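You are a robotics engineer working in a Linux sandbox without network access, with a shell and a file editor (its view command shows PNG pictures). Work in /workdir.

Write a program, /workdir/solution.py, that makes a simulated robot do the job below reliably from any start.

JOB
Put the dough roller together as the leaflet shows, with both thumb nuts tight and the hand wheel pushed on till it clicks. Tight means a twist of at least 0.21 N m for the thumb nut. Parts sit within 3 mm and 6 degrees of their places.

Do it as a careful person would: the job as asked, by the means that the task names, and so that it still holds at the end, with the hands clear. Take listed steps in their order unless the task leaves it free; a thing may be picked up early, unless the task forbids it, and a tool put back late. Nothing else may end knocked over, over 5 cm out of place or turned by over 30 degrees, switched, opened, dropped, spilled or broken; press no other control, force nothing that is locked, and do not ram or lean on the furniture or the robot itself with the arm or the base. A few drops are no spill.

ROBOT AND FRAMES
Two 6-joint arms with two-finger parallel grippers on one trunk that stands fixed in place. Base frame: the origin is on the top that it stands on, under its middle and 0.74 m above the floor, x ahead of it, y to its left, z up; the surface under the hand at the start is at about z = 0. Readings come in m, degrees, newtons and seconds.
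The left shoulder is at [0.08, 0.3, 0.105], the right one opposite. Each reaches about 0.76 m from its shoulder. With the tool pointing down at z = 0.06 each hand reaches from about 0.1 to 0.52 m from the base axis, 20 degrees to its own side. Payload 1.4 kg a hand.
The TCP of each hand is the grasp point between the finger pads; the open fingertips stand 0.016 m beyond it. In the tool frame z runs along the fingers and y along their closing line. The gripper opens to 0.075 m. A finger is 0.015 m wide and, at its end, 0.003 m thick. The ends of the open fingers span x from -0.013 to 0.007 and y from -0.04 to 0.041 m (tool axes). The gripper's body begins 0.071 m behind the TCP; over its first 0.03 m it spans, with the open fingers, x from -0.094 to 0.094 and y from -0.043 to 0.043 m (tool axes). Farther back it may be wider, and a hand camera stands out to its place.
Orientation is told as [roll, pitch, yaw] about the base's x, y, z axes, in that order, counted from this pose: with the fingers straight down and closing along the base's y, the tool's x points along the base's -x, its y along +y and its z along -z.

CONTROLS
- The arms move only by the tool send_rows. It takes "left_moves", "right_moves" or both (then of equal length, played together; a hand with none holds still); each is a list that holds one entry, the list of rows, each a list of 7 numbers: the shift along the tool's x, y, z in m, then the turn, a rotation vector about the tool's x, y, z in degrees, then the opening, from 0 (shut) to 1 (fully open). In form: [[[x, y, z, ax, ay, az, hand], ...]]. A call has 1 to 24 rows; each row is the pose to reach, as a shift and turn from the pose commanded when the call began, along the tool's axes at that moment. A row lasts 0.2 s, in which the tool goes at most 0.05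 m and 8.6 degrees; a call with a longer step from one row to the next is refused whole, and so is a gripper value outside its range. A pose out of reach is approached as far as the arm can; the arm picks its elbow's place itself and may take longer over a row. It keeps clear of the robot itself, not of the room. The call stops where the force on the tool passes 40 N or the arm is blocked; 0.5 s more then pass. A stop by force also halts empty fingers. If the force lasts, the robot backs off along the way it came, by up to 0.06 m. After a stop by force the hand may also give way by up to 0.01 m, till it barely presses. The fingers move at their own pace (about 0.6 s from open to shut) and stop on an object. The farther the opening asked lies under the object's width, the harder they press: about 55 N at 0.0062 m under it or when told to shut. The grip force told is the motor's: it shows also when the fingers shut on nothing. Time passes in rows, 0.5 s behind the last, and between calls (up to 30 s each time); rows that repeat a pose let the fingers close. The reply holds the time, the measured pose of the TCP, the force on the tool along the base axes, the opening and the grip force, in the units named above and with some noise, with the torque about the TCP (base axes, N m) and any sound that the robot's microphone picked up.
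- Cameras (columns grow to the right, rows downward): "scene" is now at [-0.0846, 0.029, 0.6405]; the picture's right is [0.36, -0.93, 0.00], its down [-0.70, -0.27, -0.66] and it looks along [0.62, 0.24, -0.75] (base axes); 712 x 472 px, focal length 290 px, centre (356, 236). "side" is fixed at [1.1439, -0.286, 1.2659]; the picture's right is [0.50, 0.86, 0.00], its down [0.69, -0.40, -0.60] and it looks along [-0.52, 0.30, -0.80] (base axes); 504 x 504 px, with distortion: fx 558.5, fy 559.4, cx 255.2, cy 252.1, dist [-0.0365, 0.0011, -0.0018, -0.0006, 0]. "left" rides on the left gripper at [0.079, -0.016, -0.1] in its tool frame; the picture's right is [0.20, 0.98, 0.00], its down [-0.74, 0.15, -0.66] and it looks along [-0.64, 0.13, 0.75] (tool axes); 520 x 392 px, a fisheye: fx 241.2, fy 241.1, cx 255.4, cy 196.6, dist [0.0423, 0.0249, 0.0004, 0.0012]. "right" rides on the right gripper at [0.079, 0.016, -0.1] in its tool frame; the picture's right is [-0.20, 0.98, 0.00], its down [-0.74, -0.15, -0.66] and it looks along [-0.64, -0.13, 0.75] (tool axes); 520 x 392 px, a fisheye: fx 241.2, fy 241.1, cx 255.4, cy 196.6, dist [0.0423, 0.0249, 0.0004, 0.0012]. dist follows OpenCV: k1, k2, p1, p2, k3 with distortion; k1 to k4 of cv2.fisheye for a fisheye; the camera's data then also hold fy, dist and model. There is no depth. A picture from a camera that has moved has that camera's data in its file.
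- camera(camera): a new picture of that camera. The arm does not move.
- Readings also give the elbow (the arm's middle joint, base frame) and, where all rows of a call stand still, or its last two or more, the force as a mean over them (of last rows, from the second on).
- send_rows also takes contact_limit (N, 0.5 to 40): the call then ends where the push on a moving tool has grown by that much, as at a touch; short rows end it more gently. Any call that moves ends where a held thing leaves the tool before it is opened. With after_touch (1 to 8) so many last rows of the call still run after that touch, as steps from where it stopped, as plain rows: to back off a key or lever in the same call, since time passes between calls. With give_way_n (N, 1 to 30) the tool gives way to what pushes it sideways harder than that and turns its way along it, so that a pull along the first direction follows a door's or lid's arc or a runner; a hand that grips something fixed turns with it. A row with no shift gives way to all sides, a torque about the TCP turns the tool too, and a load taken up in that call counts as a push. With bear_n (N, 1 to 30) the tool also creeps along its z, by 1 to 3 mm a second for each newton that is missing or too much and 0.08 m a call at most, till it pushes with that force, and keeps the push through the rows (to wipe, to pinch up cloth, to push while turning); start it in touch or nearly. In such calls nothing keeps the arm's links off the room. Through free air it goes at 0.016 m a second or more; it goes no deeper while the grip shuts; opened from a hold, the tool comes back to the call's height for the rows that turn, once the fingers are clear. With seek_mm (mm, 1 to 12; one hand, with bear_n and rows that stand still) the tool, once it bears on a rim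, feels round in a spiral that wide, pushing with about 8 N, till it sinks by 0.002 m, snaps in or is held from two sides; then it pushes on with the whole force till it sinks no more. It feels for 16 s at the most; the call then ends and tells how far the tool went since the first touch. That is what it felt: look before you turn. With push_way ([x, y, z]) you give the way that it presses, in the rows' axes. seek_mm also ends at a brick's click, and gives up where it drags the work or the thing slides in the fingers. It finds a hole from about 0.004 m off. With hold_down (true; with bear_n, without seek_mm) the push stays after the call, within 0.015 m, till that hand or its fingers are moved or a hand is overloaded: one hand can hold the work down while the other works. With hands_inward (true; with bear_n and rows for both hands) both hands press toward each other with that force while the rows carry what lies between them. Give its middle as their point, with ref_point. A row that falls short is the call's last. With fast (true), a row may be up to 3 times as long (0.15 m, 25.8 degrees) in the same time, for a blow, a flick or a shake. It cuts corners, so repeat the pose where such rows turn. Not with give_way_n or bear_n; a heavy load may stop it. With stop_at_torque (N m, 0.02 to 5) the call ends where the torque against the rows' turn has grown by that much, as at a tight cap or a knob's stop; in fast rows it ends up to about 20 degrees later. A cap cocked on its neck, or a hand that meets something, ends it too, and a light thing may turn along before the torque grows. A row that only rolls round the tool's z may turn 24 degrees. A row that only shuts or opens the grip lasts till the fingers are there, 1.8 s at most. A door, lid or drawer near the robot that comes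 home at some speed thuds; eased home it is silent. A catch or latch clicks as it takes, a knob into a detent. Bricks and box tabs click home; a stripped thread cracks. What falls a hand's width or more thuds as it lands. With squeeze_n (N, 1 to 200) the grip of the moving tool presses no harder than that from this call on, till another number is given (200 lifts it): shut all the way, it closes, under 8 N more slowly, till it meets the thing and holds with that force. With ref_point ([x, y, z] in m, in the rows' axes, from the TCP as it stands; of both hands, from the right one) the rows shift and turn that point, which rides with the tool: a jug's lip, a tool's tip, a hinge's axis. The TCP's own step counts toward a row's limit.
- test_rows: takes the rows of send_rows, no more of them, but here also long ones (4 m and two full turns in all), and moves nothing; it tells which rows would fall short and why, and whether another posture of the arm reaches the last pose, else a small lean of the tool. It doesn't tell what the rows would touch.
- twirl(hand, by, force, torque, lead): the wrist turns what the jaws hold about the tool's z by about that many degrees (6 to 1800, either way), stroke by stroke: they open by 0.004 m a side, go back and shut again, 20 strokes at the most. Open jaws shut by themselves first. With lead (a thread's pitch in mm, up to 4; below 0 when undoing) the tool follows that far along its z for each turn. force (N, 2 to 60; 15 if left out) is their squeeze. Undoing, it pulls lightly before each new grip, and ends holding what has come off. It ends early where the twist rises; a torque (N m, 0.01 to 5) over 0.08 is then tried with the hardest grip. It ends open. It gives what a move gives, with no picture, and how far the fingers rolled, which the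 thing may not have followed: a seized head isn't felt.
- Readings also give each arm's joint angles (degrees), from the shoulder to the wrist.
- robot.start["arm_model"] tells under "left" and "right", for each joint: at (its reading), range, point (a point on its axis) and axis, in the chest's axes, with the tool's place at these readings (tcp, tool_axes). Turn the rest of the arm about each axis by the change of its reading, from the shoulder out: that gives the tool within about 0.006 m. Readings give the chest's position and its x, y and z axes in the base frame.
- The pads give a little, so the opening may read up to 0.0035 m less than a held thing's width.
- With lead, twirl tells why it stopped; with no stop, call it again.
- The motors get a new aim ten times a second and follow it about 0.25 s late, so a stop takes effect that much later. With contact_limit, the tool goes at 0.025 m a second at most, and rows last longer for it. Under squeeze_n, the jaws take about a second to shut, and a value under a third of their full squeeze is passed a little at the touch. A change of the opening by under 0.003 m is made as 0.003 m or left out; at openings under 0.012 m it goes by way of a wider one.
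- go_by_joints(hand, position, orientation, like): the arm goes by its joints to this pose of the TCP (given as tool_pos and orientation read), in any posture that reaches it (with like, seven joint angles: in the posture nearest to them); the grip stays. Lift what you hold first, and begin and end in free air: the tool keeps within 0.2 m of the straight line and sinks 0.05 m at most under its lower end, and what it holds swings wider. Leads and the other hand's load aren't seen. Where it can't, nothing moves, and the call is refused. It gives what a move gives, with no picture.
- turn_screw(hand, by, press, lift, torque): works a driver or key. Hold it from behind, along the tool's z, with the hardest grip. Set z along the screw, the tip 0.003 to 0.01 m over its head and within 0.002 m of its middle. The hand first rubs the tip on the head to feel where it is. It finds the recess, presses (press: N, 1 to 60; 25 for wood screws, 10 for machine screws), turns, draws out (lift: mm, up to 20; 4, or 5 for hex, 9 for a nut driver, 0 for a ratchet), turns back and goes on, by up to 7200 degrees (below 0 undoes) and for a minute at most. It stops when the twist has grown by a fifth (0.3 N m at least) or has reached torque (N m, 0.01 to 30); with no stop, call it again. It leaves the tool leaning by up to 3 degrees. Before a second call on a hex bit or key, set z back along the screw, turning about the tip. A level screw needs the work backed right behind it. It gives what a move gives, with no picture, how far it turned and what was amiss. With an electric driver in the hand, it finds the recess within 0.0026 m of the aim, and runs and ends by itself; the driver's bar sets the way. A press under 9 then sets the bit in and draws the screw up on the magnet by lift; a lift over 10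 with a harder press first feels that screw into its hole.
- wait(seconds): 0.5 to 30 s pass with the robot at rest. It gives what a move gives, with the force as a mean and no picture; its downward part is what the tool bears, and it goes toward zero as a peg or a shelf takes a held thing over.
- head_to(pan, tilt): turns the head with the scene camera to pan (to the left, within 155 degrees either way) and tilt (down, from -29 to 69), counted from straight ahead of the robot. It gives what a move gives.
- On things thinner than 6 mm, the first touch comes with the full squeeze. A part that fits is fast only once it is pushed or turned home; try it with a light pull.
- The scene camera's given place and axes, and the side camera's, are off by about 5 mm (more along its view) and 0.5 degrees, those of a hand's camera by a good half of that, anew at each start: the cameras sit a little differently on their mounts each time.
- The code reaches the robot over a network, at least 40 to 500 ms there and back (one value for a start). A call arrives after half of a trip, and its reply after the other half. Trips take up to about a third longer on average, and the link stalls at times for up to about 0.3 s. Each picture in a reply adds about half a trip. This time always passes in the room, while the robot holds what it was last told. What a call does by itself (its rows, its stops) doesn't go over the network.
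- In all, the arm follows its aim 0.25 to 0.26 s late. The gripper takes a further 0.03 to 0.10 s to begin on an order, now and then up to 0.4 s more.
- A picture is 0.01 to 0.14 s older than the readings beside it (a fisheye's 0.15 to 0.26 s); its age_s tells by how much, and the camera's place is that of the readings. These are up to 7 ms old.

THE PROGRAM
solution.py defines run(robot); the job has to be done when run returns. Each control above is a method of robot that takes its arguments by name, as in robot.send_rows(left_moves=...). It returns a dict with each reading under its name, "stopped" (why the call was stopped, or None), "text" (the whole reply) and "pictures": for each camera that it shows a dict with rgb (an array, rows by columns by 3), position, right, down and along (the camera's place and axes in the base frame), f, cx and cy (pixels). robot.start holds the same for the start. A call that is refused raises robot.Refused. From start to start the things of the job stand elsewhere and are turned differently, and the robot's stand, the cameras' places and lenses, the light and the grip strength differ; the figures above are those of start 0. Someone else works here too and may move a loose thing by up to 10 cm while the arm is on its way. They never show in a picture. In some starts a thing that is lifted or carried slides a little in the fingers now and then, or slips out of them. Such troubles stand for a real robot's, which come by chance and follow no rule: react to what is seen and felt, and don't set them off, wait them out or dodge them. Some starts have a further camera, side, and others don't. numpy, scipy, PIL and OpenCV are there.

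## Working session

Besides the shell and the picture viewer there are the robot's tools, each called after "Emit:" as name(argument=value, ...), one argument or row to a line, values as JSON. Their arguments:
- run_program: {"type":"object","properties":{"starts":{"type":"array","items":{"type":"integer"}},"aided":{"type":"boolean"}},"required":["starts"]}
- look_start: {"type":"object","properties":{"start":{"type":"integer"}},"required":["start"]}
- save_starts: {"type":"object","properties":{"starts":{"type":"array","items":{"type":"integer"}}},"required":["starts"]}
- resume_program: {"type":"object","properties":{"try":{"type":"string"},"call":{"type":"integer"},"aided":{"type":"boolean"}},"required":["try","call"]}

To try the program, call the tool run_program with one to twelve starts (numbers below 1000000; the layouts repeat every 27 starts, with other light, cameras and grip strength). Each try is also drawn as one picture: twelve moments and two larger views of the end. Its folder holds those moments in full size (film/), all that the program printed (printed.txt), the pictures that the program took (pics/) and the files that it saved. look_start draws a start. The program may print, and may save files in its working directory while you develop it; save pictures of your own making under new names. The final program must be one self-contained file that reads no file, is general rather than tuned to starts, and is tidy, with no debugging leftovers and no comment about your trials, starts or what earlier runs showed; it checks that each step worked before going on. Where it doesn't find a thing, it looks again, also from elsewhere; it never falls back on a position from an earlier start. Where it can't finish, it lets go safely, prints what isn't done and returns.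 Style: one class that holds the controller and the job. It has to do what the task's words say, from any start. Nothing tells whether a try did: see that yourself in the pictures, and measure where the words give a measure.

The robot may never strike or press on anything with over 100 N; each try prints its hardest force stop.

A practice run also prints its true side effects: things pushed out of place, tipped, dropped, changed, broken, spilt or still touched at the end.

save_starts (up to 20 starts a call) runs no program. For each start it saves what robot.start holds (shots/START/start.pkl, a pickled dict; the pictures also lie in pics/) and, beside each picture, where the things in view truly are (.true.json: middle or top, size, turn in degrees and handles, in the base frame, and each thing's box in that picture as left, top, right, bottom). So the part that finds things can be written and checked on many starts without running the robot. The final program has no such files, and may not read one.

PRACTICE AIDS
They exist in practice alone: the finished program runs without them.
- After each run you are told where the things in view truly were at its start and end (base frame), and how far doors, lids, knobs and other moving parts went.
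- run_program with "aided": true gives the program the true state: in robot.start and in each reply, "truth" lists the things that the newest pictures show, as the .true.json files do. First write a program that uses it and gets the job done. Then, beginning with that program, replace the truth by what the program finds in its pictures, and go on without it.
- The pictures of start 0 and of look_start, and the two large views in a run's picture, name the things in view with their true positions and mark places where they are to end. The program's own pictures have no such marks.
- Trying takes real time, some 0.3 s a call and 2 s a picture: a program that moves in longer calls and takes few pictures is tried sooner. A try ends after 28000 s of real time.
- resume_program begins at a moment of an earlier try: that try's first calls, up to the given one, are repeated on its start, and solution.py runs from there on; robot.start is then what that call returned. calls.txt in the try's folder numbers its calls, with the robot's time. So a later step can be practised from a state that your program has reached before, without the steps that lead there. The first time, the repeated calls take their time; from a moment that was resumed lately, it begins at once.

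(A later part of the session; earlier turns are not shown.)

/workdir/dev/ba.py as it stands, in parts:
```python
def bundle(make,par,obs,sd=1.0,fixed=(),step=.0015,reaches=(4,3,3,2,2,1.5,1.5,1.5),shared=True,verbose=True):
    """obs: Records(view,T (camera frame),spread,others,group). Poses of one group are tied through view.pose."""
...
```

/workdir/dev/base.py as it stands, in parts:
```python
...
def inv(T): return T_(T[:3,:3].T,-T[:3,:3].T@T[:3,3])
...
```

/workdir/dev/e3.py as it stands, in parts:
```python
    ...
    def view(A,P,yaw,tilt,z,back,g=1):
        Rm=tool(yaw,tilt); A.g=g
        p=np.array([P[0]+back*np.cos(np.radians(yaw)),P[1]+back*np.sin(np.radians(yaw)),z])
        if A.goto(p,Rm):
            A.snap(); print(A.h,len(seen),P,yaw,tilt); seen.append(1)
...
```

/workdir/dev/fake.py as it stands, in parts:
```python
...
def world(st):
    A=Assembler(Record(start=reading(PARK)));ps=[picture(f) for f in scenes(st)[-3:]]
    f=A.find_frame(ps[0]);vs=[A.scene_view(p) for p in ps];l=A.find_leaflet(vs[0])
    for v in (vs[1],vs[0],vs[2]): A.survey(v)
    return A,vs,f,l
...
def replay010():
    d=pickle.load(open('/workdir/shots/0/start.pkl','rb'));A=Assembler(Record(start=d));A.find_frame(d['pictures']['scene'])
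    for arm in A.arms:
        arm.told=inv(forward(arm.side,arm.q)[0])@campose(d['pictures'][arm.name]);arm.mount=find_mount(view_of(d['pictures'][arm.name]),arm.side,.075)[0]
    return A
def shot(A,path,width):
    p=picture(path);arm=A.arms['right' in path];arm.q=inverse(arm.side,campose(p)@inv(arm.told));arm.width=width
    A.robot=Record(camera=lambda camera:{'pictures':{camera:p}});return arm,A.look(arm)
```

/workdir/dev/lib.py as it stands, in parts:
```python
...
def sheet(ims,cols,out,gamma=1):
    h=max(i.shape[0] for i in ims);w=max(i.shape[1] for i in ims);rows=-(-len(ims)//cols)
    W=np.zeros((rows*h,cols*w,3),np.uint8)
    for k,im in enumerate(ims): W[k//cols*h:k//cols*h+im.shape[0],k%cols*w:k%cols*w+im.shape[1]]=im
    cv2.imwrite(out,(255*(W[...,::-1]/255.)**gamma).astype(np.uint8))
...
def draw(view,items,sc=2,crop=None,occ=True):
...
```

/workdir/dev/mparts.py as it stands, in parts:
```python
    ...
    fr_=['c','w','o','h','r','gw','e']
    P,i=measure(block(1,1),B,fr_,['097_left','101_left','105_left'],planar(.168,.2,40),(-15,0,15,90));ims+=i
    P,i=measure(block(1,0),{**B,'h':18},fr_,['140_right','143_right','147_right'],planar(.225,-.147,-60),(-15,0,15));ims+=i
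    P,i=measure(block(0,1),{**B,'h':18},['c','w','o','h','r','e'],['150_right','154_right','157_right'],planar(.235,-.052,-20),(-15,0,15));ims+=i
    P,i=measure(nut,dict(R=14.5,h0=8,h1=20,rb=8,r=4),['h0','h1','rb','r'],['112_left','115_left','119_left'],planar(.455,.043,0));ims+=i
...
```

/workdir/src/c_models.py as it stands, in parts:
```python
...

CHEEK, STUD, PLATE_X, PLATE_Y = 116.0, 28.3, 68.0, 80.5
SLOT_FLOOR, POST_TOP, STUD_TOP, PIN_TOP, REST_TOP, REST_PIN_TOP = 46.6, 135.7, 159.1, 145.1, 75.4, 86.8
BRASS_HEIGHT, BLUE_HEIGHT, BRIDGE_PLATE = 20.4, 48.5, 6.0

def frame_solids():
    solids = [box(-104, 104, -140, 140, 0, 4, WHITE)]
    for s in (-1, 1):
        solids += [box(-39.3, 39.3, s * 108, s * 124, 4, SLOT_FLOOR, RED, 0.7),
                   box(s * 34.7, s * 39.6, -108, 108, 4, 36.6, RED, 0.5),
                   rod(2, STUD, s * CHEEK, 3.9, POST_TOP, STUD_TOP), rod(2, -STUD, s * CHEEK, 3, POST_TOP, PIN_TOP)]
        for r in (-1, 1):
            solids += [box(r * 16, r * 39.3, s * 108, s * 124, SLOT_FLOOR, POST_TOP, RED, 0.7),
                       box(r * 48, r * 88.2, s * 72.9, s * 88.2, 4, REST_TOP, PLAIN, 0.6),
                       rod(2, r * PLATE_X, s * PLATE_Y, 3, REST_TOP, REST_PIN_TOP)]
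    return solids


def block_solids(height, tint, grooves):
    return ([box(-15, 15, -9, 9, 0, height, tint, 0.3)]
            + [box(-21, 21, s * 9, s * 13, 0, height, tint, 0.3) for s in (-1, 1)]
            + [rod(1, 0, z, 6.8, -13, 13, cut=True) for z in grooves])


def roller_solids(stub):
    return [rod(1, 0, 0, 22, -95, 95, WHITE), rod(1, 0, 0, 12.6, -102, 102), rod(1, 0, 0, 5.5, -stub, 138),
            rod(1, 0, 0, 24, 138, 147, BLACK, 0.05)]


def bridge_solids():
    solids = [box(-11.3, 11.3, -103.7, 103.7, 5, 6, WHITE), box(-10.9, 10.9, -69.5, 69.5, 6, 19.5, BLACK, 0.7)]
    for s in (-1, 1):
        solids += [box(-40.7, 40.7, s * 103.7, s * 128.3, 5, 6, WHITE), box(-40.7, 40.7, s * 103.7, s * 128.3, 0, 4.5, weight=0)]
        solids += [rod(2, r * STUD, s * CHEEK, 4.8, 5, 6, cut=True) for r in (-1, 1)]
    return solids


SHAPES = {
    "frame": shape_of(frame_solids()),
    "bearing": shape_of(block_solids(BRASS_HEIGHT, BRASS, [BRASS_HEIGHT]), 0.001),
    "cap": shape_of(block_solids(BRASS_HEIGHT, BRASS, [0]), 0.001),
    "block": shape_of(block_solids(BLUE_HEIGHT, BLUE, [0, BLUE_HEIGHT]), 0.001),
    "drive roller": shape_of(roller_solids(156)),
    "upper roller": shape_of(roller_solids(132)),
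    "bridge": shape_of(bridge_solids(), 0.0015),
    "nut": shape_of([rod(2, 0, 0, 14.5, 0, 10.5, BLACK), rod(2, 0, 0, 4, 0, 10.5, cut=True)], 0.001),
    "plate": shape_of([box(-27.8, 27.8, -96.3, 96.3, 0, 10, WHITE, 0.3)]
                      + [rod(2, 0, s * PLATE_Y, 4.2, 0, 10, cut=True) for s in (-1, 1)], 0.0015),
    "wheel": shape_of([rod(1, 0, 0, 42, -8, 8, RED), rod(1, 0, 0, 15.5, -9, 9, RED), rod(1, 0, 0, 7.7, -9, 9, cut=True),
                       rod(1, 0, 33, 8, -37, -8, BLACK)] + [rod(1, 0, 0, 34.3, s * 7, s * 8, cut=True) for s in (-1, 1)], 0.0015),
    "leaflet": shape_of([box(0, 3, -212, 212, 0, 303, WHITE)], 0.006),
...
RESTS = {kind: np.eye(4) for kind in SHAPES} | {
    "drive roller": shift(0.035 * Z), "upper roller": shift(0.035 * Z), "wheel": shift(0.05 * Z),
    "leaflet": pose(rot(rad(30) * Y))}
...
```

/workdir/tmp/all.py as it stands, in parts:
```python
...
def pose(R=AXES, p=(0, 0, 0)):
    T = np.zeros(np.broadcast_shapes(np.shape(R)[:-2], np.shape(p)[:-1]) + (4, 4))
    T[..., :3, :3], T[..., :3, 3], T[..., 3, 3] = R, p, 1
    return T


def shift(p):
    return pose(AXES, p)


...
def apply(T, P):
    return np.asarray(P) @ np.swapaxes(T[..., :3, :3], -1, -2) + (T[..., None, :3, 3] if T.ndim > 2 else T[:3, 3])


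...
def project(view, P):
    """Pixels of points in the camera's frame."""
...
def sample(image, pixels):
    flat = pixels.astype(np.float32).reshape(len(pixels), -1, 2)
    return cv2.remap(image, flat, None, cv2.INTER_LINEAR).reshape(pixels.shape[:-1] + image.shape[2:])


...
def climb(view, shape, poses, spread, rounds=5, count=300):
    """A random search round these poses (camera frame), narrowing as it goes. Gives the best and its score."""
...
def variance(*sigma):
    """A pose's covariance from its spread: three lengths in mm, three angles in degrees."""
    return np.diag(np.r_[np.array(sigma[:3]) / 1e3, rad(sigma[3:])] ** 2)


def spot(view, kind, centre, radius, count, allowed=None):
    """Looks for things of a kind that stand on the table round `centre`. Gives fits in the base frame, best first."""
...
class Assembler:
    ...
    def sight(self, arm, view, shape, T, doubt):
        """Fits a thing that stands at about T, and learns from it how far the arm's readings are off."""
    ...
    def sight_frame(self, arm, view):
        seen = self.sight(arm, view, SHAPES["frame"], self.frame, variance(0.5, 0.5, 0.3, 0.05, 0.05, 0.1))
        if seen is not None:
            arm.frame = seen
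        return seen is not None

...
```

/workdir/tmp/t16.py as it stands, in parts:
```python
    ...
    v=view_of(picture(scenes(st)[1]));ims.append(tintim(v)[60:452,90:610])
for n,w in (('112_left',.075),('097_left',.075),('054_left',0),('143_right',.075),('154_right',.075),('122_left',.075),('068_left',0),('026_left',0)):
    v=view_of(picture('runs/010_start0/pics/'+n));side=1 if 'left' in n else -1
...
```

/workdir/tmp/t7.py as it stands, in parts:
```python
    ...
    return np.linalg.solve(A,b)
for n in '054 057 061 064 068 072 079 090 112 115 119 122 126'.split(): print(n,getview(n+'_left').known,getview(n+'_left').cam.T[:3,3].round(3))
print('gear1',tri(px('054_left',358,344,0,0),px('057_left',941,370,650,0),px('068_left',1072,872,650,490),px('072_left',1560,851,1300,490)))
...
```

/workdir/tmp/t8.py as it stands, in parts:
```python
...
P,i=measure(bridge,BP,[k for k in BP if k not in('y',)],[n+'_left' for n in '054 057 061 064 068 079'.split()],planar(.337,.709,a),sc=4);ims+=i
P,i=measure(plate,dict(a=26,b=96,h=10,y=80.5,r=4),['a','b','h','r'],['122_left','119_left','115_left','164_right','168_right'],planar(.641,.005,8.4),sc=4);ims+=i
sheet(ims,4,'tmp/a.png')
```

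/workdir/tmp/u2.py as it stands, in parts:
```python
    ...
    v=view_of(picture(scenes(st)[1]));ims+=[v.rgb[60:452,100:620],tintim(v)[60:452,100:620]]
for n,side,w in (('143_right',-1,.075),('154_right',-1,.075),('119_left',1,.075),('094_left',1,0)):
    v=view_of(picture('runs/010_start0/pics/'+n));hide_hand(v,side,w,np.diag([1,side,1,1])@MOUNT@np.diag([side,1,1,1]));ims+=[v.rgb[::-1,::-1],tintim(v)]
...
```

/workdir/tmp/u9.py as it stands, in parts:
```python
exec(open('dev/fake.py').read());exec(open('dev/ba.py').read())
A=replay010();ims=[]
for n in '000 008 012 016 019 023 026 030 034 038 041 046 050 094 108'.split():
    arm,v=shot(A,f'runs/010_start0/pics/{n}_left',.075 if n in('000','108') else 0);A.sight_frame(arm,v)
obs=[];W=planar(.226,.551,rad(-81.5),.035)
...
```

View /workdir/tmp/a.png

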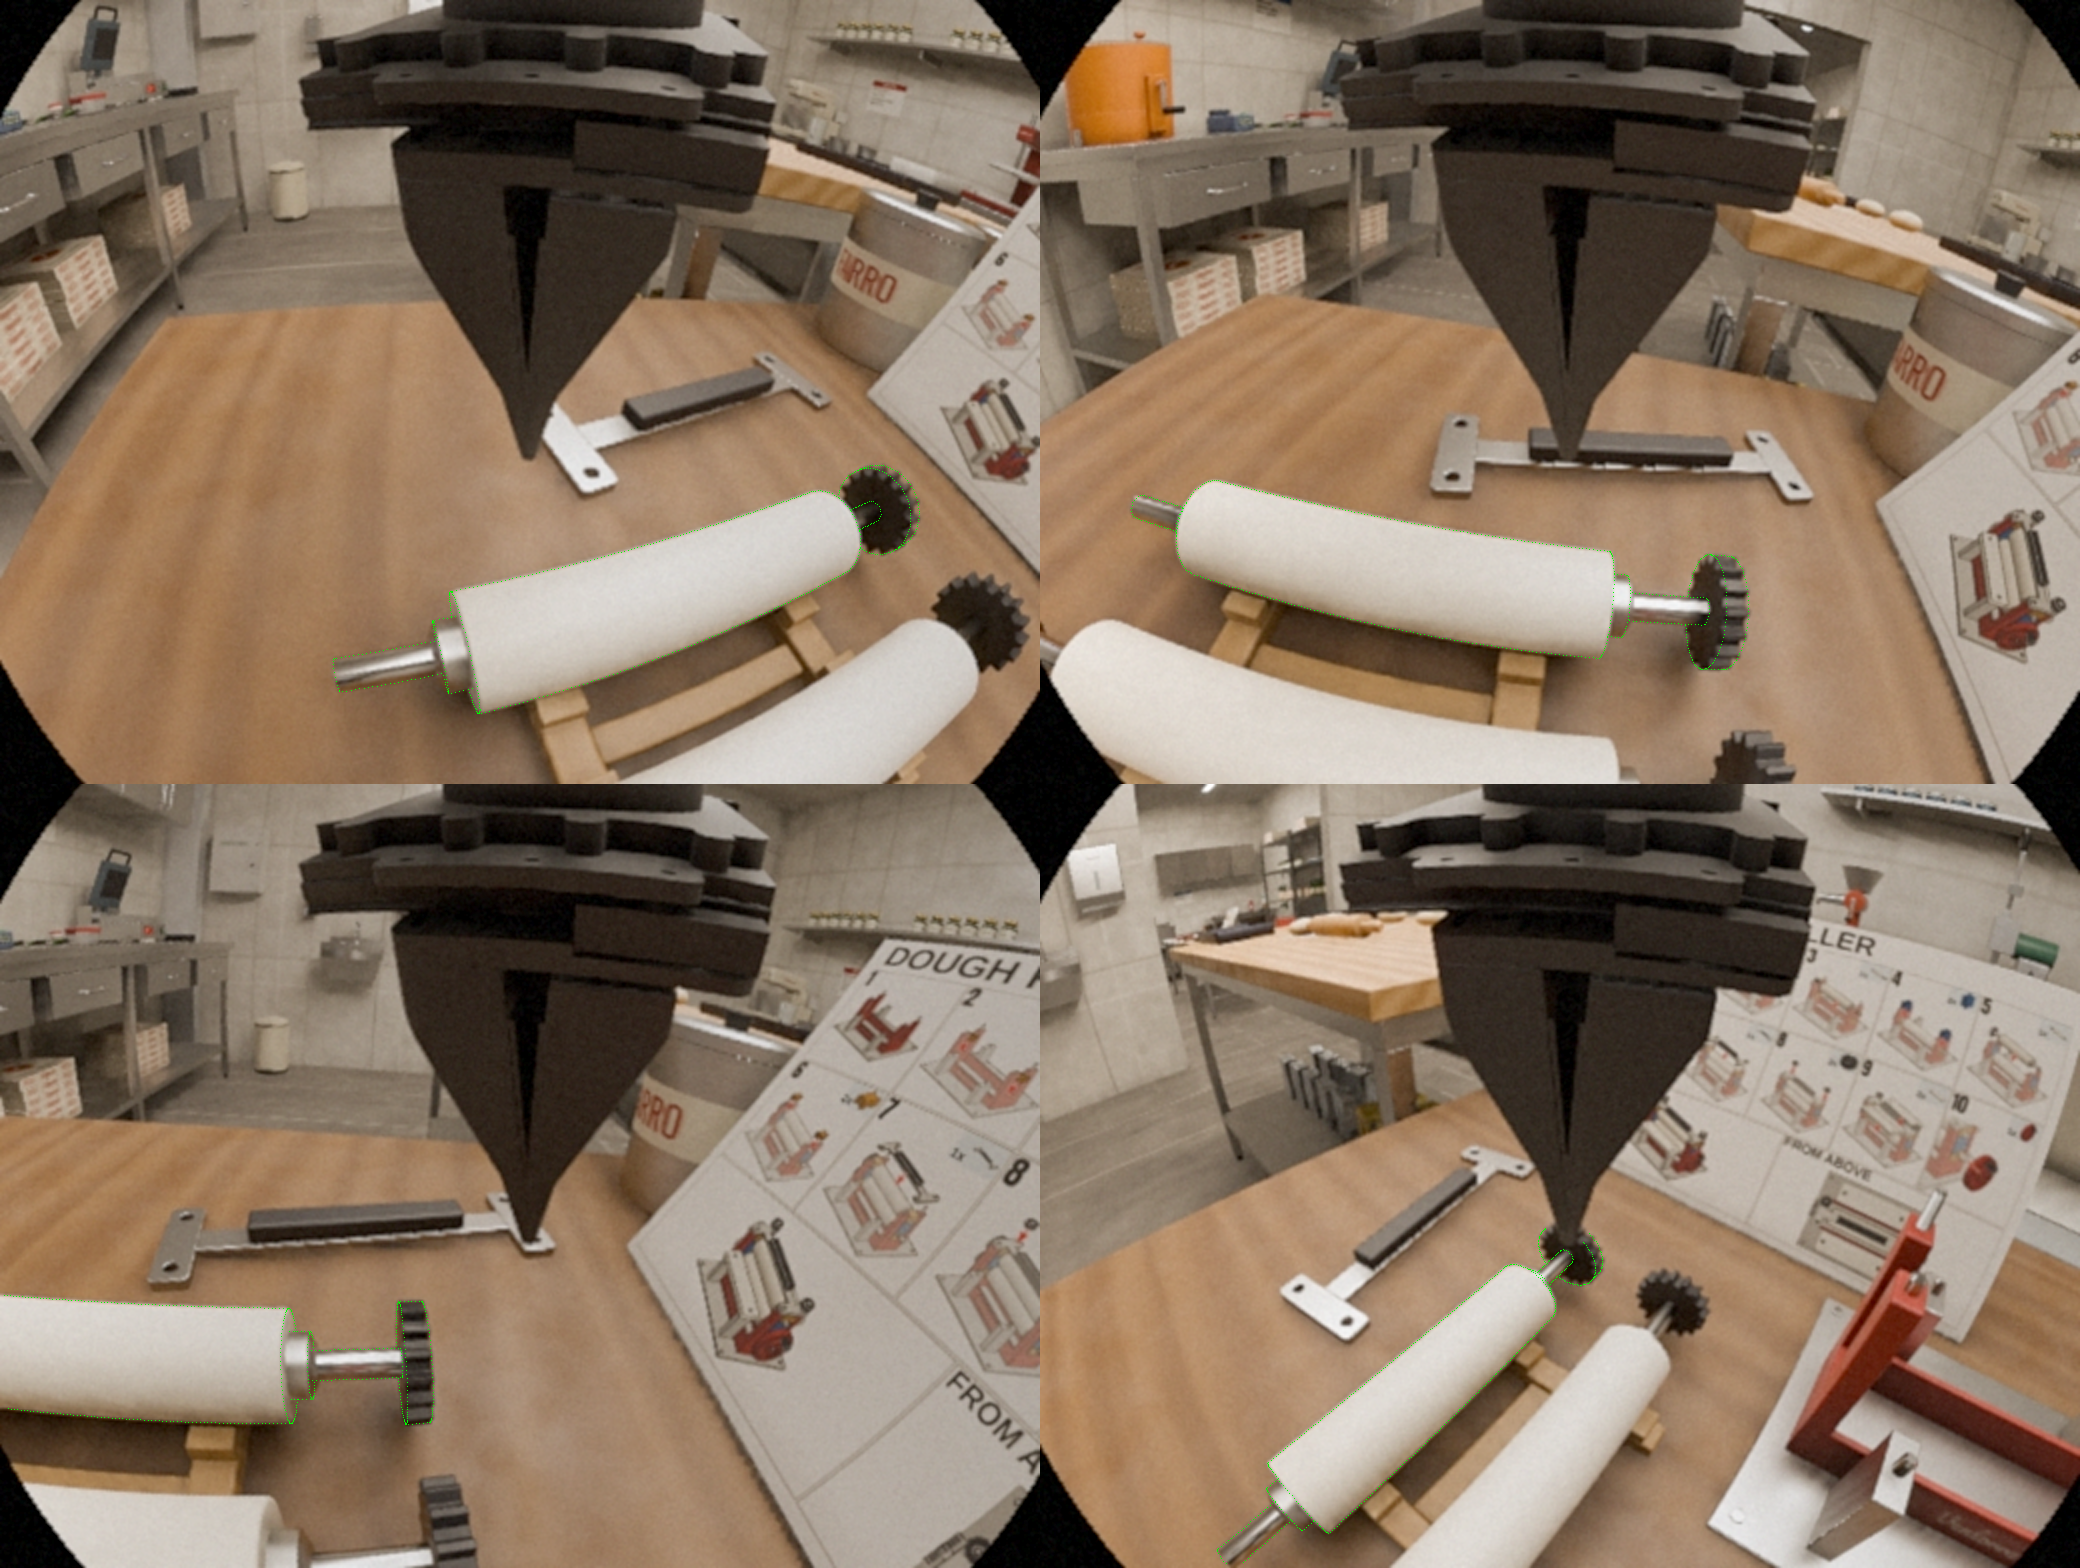

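```bash
cd /workdir; python3 - <<'E'
s=open('src/c_models.py').read()
s=s.replace('''    return [rod(1, 0, 0, 22, -95, 95, WHITE), rod(1, 0, 0, 12.6, -102, 102), rod(1, 0, 0, 5.5, -stub, 138),
            rod(1, 0, 0, 24, 138, 147, BLACK, 0.05)]''','''    return [rod(1, 0, 0, 22.2, -90.1, 90.1, WHITE), rod(1, 0, 0, 13, -98.3, 98.3), rod(1, 0, 0, 5.9, -stub, 134),
            rod(1, 0, 0, 24.3, 134, 143, BLACK, 0.05)]''').replace("roller_solids(156)","roller_solids(160)").replace("roller_solids(132)","roller_solids(134.5)").replace("shift(0.035 * Z)","shift(0.033 * Z)")
open('src/c_models.py','w').write(s)
E
cat > tmp/u10.py <<'E'
exec(open('dev/fake.py').read());exec(open('dev/ba.py').read())
A=replay010();ims=[];obs=[]
W=lambda n:.075 if int(n[:3])>94 or n[:3]=='000' else 0
for n in [k+'_left' for k in '000 008 012 016 019 023 026 030 034 038 041 046 050 094 108'.split()]+[k+'_right' for k in '136 161 164 168'.split()]:
    arm,v=shot(A,f'runs/010_start0/pics/{n}',W(n));ok=A.sight_frame(arm,v)
    if 'right' in n: print(n,ok,np.degrees(arm.error[:6]).round(2),arm.error[6:])
    elif ok: obs.append(Record(view=v,T=inv(v.pose)@arm.frame,spread=variance(1,1,1,.2,.2,.2),group=0))
def mk(p):
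    S=[box(-p.L,p.L,-p.W,p.W,0,p.t,WHITE)]
    for s in (-1,1):
        S+=[box(-p.b,p.b,s*p.yi,s*p.yo,p.t,p.hs,RED,p.f),box(s*p.c0,s*p.c1,-p.yi,p.yi,p.t,p.ch,RED,.5),rod(2,p.sx,s*p.sy,p.sr,p.H,p.sh),rod(2,-p.sx,s*p.sy,p.nr,p.H,p.nh)]
        for r in(-1,1): S+=[box(r*p.a,r*p.b,s*p.yi,s*p.yo,p.hs,p.H,RED,p.f),box(r*p.p0,r*p.p1,s*p.q0,s*p.q1,p.t,p.ph,PLAIN,.6),rod(2,r*p.qx,s*p.qy,p.qr,p.ph,p.qh)]
    return S
bundle(mk,dict(L=104,W=140,t=4,b=39.3,a=16,yi=108,yo=124,hs=46.6,H=135.7,f=.7,c0=34.7,c1=39.6,ch=36.6,sx=28.3,sy=116,sr=3.9,sh=159.1,nr=3,nh=145.1,p0=48,p1=88.2,q0=72.9,q1=88.2,ph=75.4,qx=68,qy=80.5,qr=3,qh=86.8),obs,fixed=('t','sy'),step=.002,reaches=(2,2,1.5,1.5))
def gather(kind,ns,c,sym=np.pi):
    obs=[];T0=None
    for n in ns:
        arm,v=shot(A,f'runs/010_start0/pics/{n}',W(n))
        if T0 is None: T0=spot(v,kind,np.array(c),.04,1)[0].pose
        T=A.sight(arm,v,SHAPES[kind],T0,variance(5,5,.7,.3,.3,3))
        if T is not None: obs.append(Record(view=v,T=inv(v.pose)@T,spread=variance(.8,.8,.8,.2,.2,.3),group=0))
    print(kind,len(obs),end=' ');return obs
def show(obs,sh):
    print('   z',(obs[0].world[2,3]*1e3).round(2))
    for o in obs[-2:]:
        im=draw(o.view,[(sh,o.T)],4,crop=8);k=min(1,500/max(im.shape[:2]));ims.append(cv2.resize(im,None,fx=k,fy=k,interpolation=cv2.INTER_AREA))
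def blk(gr): return lambda p:[box(-p.c,p.c,-p.i,p.i,0,p.h,BLUE,.3)]+[box(-p.l,p.l,s*p.i,s*p.o,0,p.h,BLUE,.3) for s in(-1,1)]+[rod(1,0,z*p.h,p.g,-p.o,p.o,cut=True) for z in gr]
o=gather('block',['097_left','101_left','105_left'],(.152,.196));show(o,bundle(blk([0,1]),dict(c=15,i=9,l=21,o=13,h=48.5,g=6.8),o,step=.001)[1])
o=gather('bearing',['140_right','143_right','147_right'],(.219,-.141));show(o,bundle(blk([1]),dict(c=15,i=9,l=21,o=13,h=20.4,g=6.8),o,step=.001)[1])
o=gather('cap',['150_right','154_right','157_right'],(.231,-.05));show(o,bundle(blk([0]),dict(c=15,i=9,l=21,o=13,h=20.4,g=6.8),o,step=.001)[1])
def br(p):
    S=[box(-p.w,p.w,-p.y0,p.y0,p.t-1,p.t,WHITE),box(-p.hw,p.hw,-p.hl,p.hl,p.t,p.top,BLACK,.7)]
    for s in(-1,1): S+=[box(-p.a,p.a,s*p.y0,s*p.y1,p.t-1,p.t,WHITE)]+[rod(2,r*p.hx,s*p.hy,p.hr,p.t-1,p.t,cut=True) for r in(-1,1)]
    return S
o=gather('bridge',[k+'_left' for k in '057 054 061 064 068 072 076 079'.split()],(.325,.709));show(o,bundle(br,dict(w=11.3,y0=103.7,y1=128.3,t=6,hw=10.9,hl=69.5,top=19.5,a=40.7,hx=28.3,hy=116,hr=4.8),o,fixed=('t',))[1])
o=gather('plate',[k+'_left' for k in '094 108 112 129 133'.split()]+['150_right','154_right'],(.302,.032));show(o,bundle(lambda p:[box(-p.a,p.a,-p.b,p.b,0,p.h,WHITE,.3)]+[rod(2,0,s*p.hy,p.r,0,p.h,cut=True) for s in(-1,1)],dict(a=27.8,b=96.3,h=10,hy=80.5,r=4.2),o)[1])
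o=gather('nut',[k+'_left' for k in '112 115 119'.split()],(.453,.047));show(o,bundle(lambda p:[rod(2,0,0,p.R,0,p.h,BLACK),rod(2,0,0,p.r,0,p.h,cut=True)],dict(R=14.5,h=10.5,r=4),o,step=.001)[1])
o=gather('wheel',[k+'_left' for k in '112 115 119 122 126'.split()]+['164_right','168_right'],(.504,-.044));show(o,bundle(lambda p:[rod(1,0,0,p.R,-p.t,p.t,RED),rod(1,0,0,p.hub,-p.ht,p.ht,RED),rod(1,0,0,p.b,-p.ht,p.ht,cut=True),rod(1,0,p.kz,p.kr,-p.kl,-p.t,BLACK)]+[rod(1,0,0,p.ri,s*(p.t-1),s*p.t,cut=True) for s in(-1,1)],dict(R=42,t=8,hub=15.5,ht=9,b=7.7,kz=33,kr=8,kl=37,ri=34.3),o)[1])
sheet(ims,4,'tmp/a.png')
E
python3 tmp/u10.py
```

```text
136_right True [-0.75  1.09  0.25  0.52 -2.29  1.04] [0.0036 0.0029]
161_right True [-0.45  0.98  0.22  0.56 -2.5   1.3 ] [0.0034 0.0023]
164_right True [ 0.99  0.22  1.02  0.7  -2.49  2.83] [ 0.0123 -0.0015]
168_right False [ 0.99  0.22  1.02  0.7  -2.49  2.83] [ 0.0123 -0.0015]
resid 0.202 L=103.86(0.04) W=139.67(0.06) b=39.61(0.02) a=15.74(0.02) yi=108.10(0.03) yo=123.83(0.03) hs=47.04(0.07) H=135.84(0.06) f=0.92(0.02) c0=34.59(0.02) c1=39.90(0.02) ch=37.10(0.04) sx=28.29(0.04) sr=3.85(0.02) sh=159.21(0.10) nr=2.81(0.04) nh=145.23(0.12) p0=48.44(0.03) p1=88.51(0.04) q0=72.82(0.03) q1=88.44(0.03) ph=75.61(0.05) qx=67.93(0.05) qy=80.49(0.05) qr=3.07(0.03) qh=86.85(0.11)
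block 3 resid 0.151 c=14.68(0.06) i=8.90(0.04) l=20.76(0.08) o=12.92(0.05) h=48.22(0.33) g=6.51(0.15)
   z -3.32
bearing 3 resid 0.125 c=14.59(0.06) i=8.94(0.04) l=20.68(0.07) o=12.80(0.05) h=20.07(0.13) g=6.63(0.12)
   z -5.23
cap 3 resid 0.133 c=14.48(0.06) i=8.88(0.04) l=20.62(0.07) o=12.74(0.05) h=20.15(0.13) g=6.71(0.12)
   z -2.78
bridge 8 resid 0.233 w=11.18(0.05) y0=104.19(0.13) y1=128.52(0.15) hw=10.68(0.05) hl=69.53(0.13) top=19.93(0.06) a=40.38(0.08) hx=28.34(0.10) hy=116.24(0.15) hr=4.39(0.06)
   z -0.06
plate 6 resid 0.121 a=27.50(0.05) b=95.64(0.14) h=11.02(0.08) hy=80.46(0.15) r=4.53(0.06)
   z -1.93
nut 1 resid 0.173 R=15.70(0.15) h=11.06(0.36) r=4.27(0.28)
   z -1.04
wheel 4 resid 0.232 R=41.96(0.10) t=7.82(0.04) hub=16.16(0.06) ht=8.82(0.06) b=7.31(0.10) kz=33.54(0.15) kr=7.96(0.06) kl=36.08(0.18) ri=33.87(0.09)
   z 50.55
```

View /workdir/tmp/a.png

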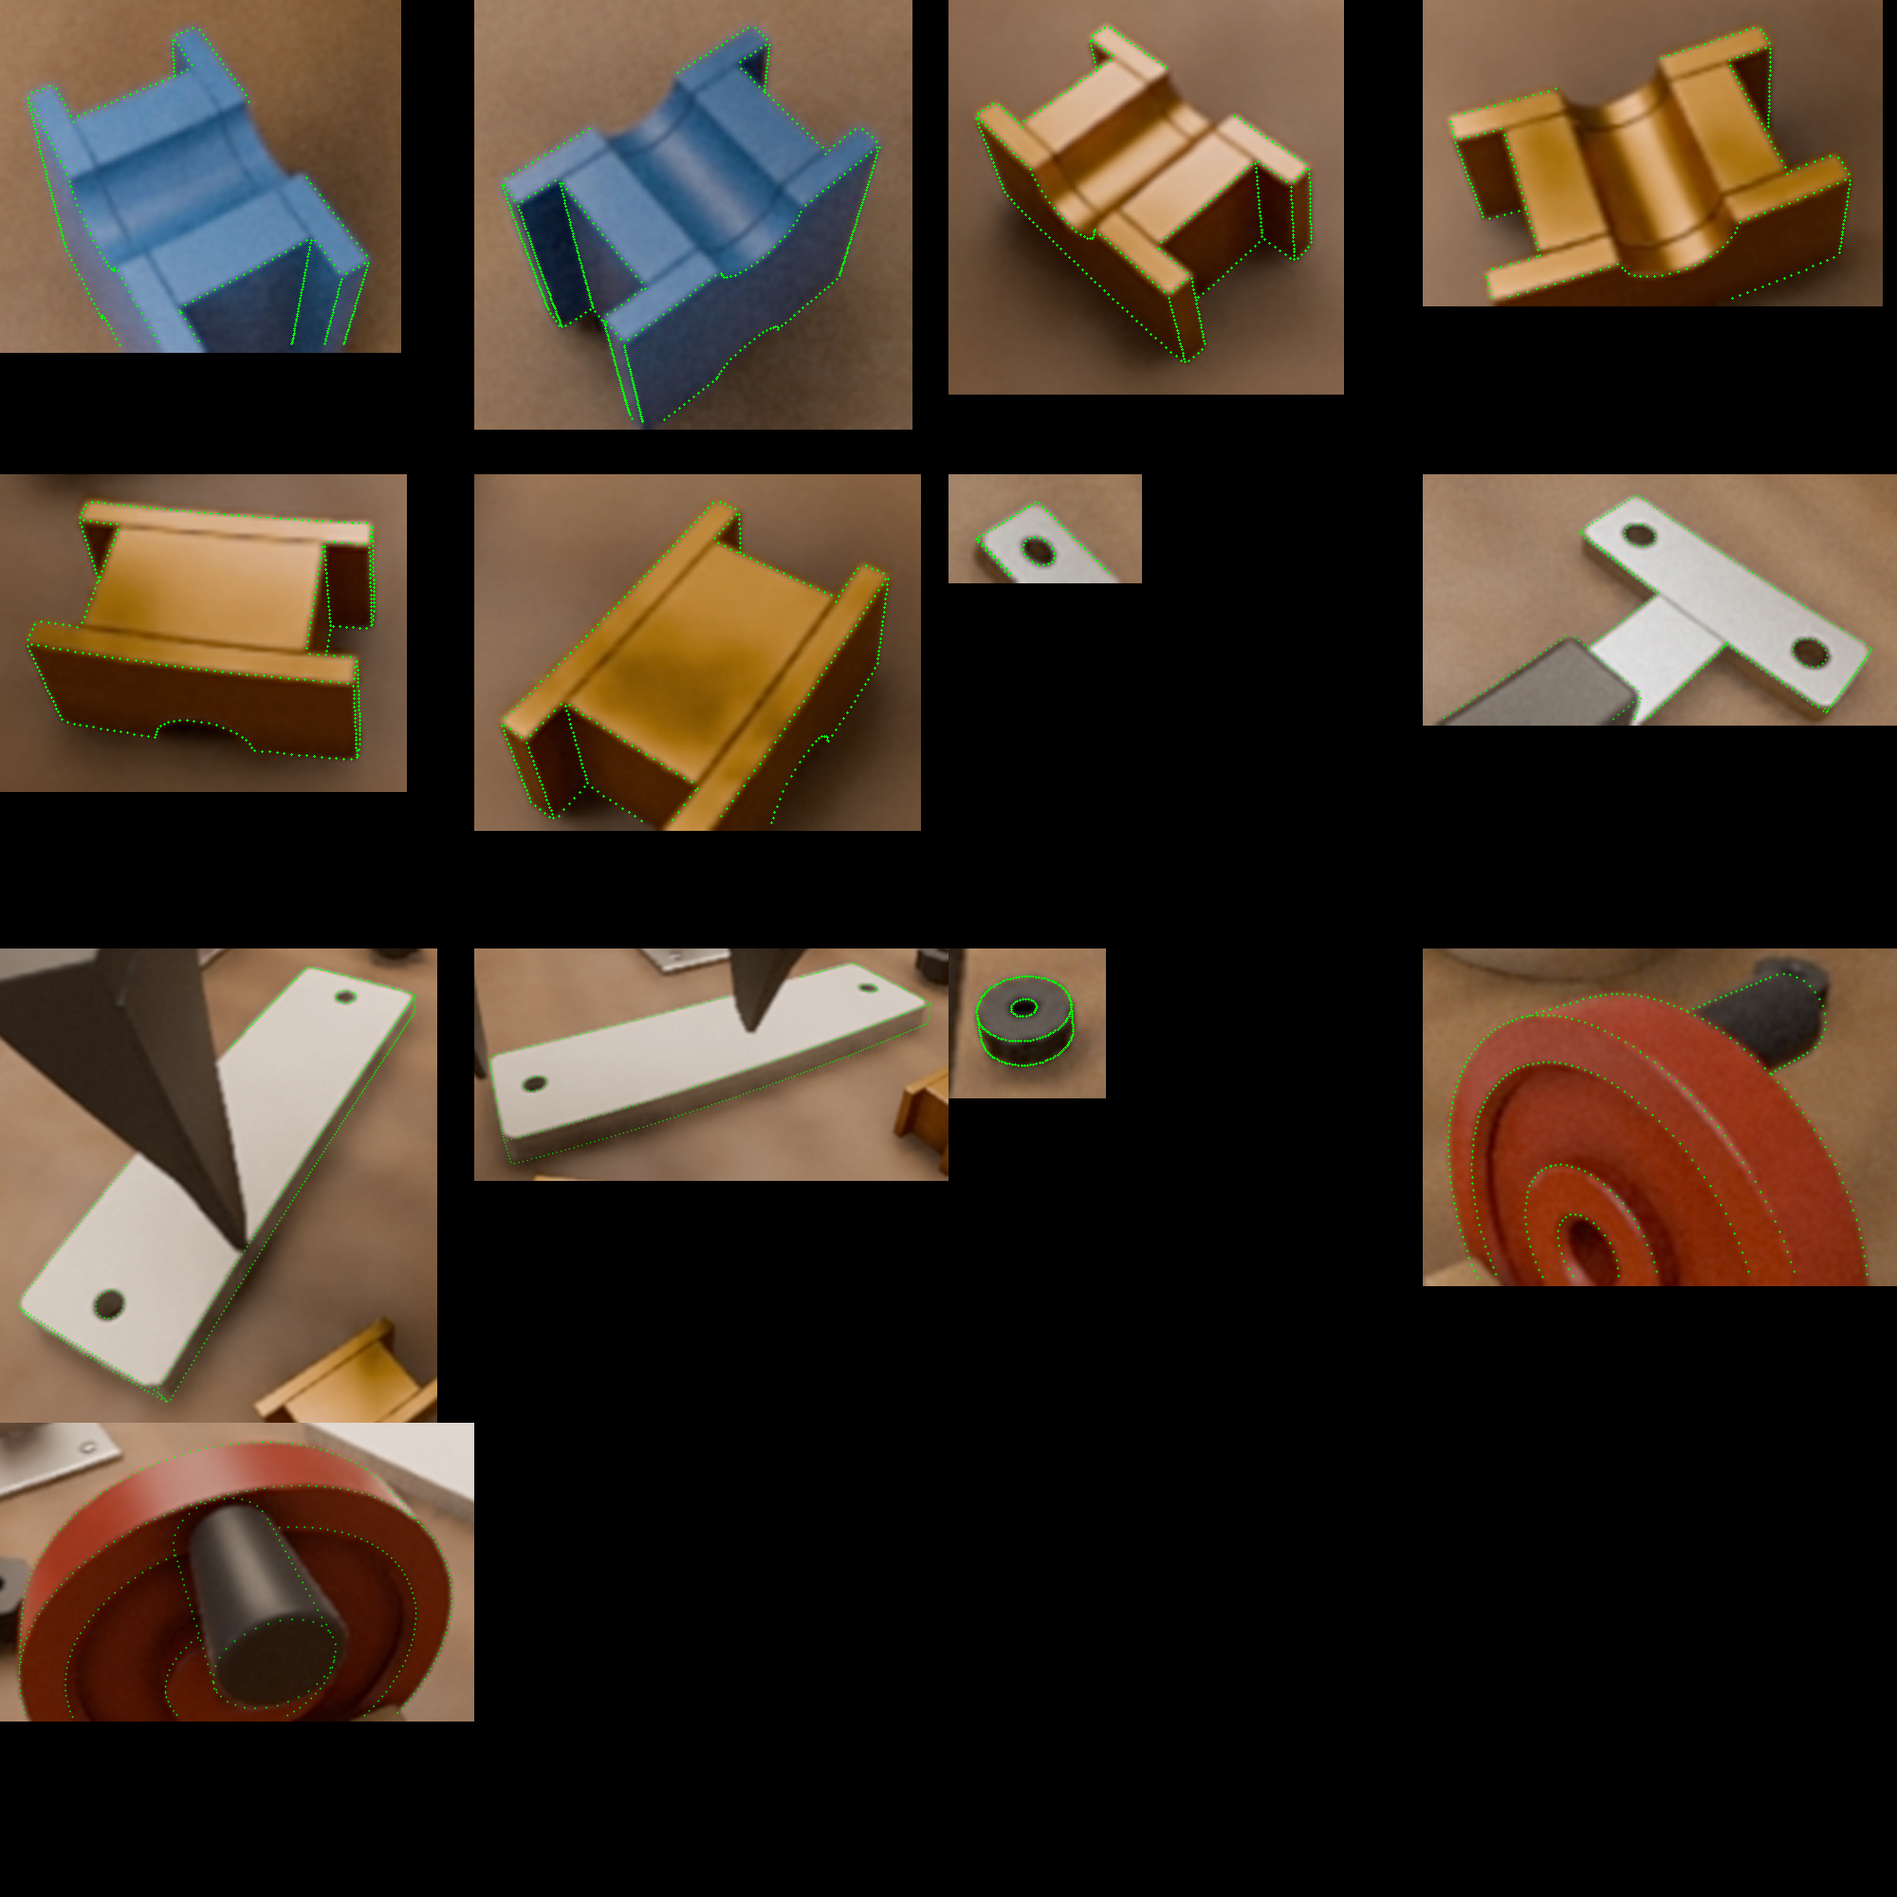

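```bash
cd /workdir; cat > tmp/u11.py <<'E'
exec(open('dev/fake.py').read())
A=replay010();ims=[]
for n in '000 008 012 016 019 023 026 030 034 038 041 046 050 094 108'.split():
    arm,v=shot(A,f'runs/010_start0/pics/{n}_left',.075 if n in('000','108') else 0);A.sight_frame(arm,v)
for n in '115 119'.split():
    arm,v=shot(A,f'runs/010_start0/pics/{n}_left',.075)
    T=spot(v,'nut',np.array([.453,.047]),.04,1)[0].pose;print(T[:3,3])
    u=project(v,apply(inv(v.pose),T[:3,3])).astype(int)
    ims.append(cv2.resize(v.rgb[max(0,u[1]-45):u[1]+55,u[0]-50:u[0]+50][::-1,::-1],None,fx=6,fy=6,interpolation=cv2.INTER_CUBIC))
    g=np.linspace(-.025,.025,600);G=np.stack([*np.meshgrid(g,g),np.full((600,600),.011)],-1)+T[:3,3]*[1,1,0]
    im=sample(v.rgb,project(v,apply(inv(v.pose),G)));
    for r in(4,14,16): cv2.circle(im,(300,300),r*12,(0,255,0),1)
    ims.append(im)
sheet(ims,2,'tmp/a.png',.55)
E
python3 tmp/u11.py
```

```text
[0.4496 0.0478 0.0041]
[0.4426 0.0487 0.0106]
```

View /workdir/tmp/a.png

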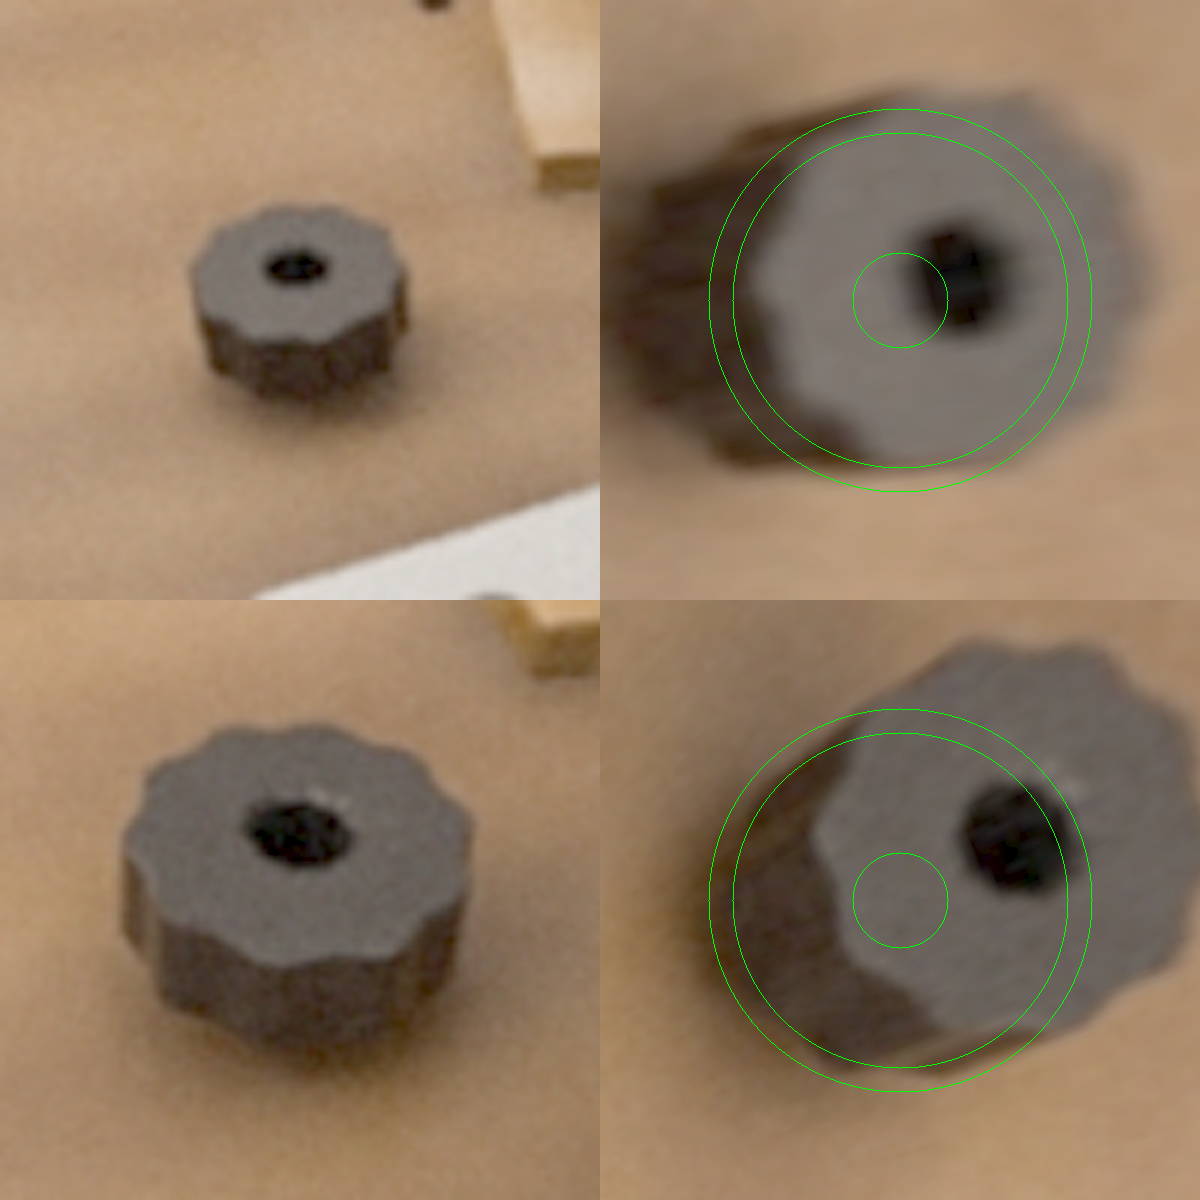

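```bash
cd /workdir; python3 - <<'E'
s=open('src/c_models.py').read()
s=s.replace("CHEEK, STUD, PLATE_X, PLATE_Y = 116.0, 28.3, 68.0, 80.5","CHEEK, STUD, PLATE_X, PLATE_Y = 116.0, 28.3, 68.0, 80.5")
s=s.replace("46.6, 135.7, 159.1, 145.1, 75.4, 86.8","47.0, 135.9, 159.2, 145.2, 75.6, 86.9").replace("20.4, 48.5, 6.0","20.0, 48.0, 6.0")
s=s.replace("box(-39.3, 39.3, s * 108, s * 124, 4, SLOT_FLOOR, RED, 0.7)","box(-39.6, 39.6, s * 108.1, s * 123.9, 4, SLOT_FLOOR, RED, 0.9)")
s=s.replace("box(s * 34.7, s * 39.6, -108, 108, 4, 36.6, RED, 0.5)","box(s * 34.6, s * 39.9, -108.1, 108.1, 4, 37.1, RED, 0.5)")
s=s.replace("box(r * 16, r * 39.3, s * 108, s * 124, SLOT_FLOOR, POST_TOP, RED, 0.7)","box(r * 15.7, r * 39.6, s * 108.1, s * 123.9, SLOT_FLOOR, POST_TOP, RED, 0.9)")
s=s.replace("box(r * 48, r * 88.2, s * 72.9, s * 88.2,","box(r * 48.4, r * 88.5, s * 72.8, s * 88.4,").replace("s * CHEEK, 3, POST_TOP","s * CHEEK, 2.8, POST_TOP")
s=s.replace("box(-15, 15, -9, 9, 0, height","box(-14.4, 14.4, -8.8, 8.8, 0, height").replace("box(-21, 21, s * 9, s * 13, 0","box(-20.4, 20.4, s * 8.8, s * 12.7, 0").replace("rod(1, 0, z, 6.8, -13, 13","rod(1, 0, z, 6.5, -12.7, 12.7")
s=s.replace("box(-11.3, 11.3, -103.7, 103.7, 5, 6, WHITE), box(-10.9, 10.9, -69.5, 69.5, 6, 19.5, BLACK, 0.7)","box(-11.2, 11.2, -104, 104, 5, 6, WHITE), box(-10.7, 10.7, -69.5, 69.5, 6, 19.9, BLACK, 0.7)")
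s=s.replace("-40.7, 40.7, s * 103.7, s * 128.3","-40.4, 40.4, s * 104, s * 128.3").replace("s * CHEEK, 4.8, 5, 6","s * CHEEK, 4.4, 5, 6")
s=s.replace("box(-27.8, 27.8, -96.3, 96.3, 0, 10, WHITE, 0.3)","box(-27.5, 27.5, -95.7, 95.7, 0, 10, WHITE, 0.3)").replace("s * PLATE_Y, 4.2, 0, 10","s * PLATE_Y, 4.5, 0, 10")
s=s.replace("rod(2, 0, 0, 14.5, 0, 10.5, BLACK), rod(2, 0, 0, 4, 0, 10.5, cut=True)","rod(2, 0, 0, 15.8, 0, 12, BLACK, 0.4), rod(2, 0, 0, 4.5, 0, 12, cut=True)")
s=s.replace("rod(1, 0, 0, 15.5, -9, 9, RED), rod(1, 0, 0, 7.7, -9, 9, cut=True)","rod(1, 0, 0, 16, -9, 9, RED), rod(1, 0, 0, 7.3, -9, 9, cut=True)").replace("rod(1, 0, 33, 8, -37, -8, BLACK)","rod(1, 0, 33.5, 8, -37, -8, BLACK, 0.3)").replace("34.3, s * 7","33.9, s * 7").replace("shift(0.05 * Z)","shift(0.0505 * Z)")
open('src/c_models.py','w').write(s)
s=open('tmp/u10.py').read()
a=s.index("def mk(p)");b=s.index("def gather");s=s[:a]+s[b:]
a=s.index("o=gather('block'");s=s[:a]+'''
for kind,ns,c in (('block',['097_left','101_left','105_left'],(.152,.196)),('bearing',['140_right','143_right','147_right'],(.219,-.141)),('cap',['150_right','154_right','157_right'],(.231,-.05))):
    o=gather(kind,ns,c);print([ (k.view.pose@k.T)[:3,3].round(4) for k in o])
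obs=[]
for n in '112 115 119 108 122 126'.split():
    arm,v=shot(A,f'runs/010_start0/pics/{n}_left',.075);T=inv(v.pose)@shift([.4515,.0475,0]);S=variance(5,5,3,.2,.2,.1)
    T=climb(v,SHAPES['nut'],T[None],S)[0];f=fit(v,SHAPES['nut'],T,S);print(n,round(f.quality,2),round(f.support),(v.pose@f.pose)[:3,3])
    if f.support>10 and f.quality>.4: obs.append(Record(view=v,T=f.pose,spread=variance(.8,.8,.8,.2,.2,.1),group=0))
for o in obs: o.T=inv(o.view.pose)@obs[0].view.pose@obs[0].T if 0 else o.T
show(obs,bundle(lambda p:[rod(2,0,0,p.R,12-p.h,12,BLACK),rod(2,0,0,p.r,12-p.h,12,cut=True)],dict(R=15.8,h=12,r=4.5),obs,step=.001,reaches=(4,4,3,3,3,3,3,3,2,2,2,2))[1])
sheet(ims,4,'tmp/a.png')
'''
open('tmp/u10b.py','w').write(s)
E
python3 tmp/u10b.py
```

```text
136_right True [-0.74  0.87 -0.04  1.21 -2.37  1.14] [0.0036 0.0032]
161_right True [-0.43  0.87 -0.06  1.12 -2.56  1.39] [0.0032 0.0024]
164_right True [ 0.82  0.24  0.69  1.17 -2.49  2.67] [ 0.0115 -0.0008]
168_right False [ 0.82  0.24  0.69  1.17 -2.49  2.67] [ 0.0115 -0.0008]
block 3 [array([ 0.1521,  0.1953, -0.001 ]), array([ 0.1515,  0.1951, -0.0006]), array([ 0.1528,  0.1964, -0.0007])]
bearing 3 [array([ 0.2175, -0.1418, -0.0027]), array([ 0.2177, -0.1413, -0.0017]), array([ 0.2188, -0.1424, -0.002 ])]
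cap 3 [array([ 0.2265, -0.0515, -0.0007]), array([ 0.228 , -0.0499, -0.0001]), array([ 0.23  , -0.0511, -0.0002])]
112 0.9 28 [ 0.4594  0.041  -0.0112]
115 0.85 37 [ 0.4564  0.0461 -0.0026]
119 0.74 54 [0.4485 0.0456 0.0031]
108 0.98 17 [ 0.4565  0.0409 -0.0063]
122 0.0 0 [0.4515 0.0475 0.    ]
126 0.0 0 [0.4515 0.0475 0.    ]
resid 0.29 R=16.15(0.06) h=11.42(0.14) r=4.67(0.07)
   z -0.54
```

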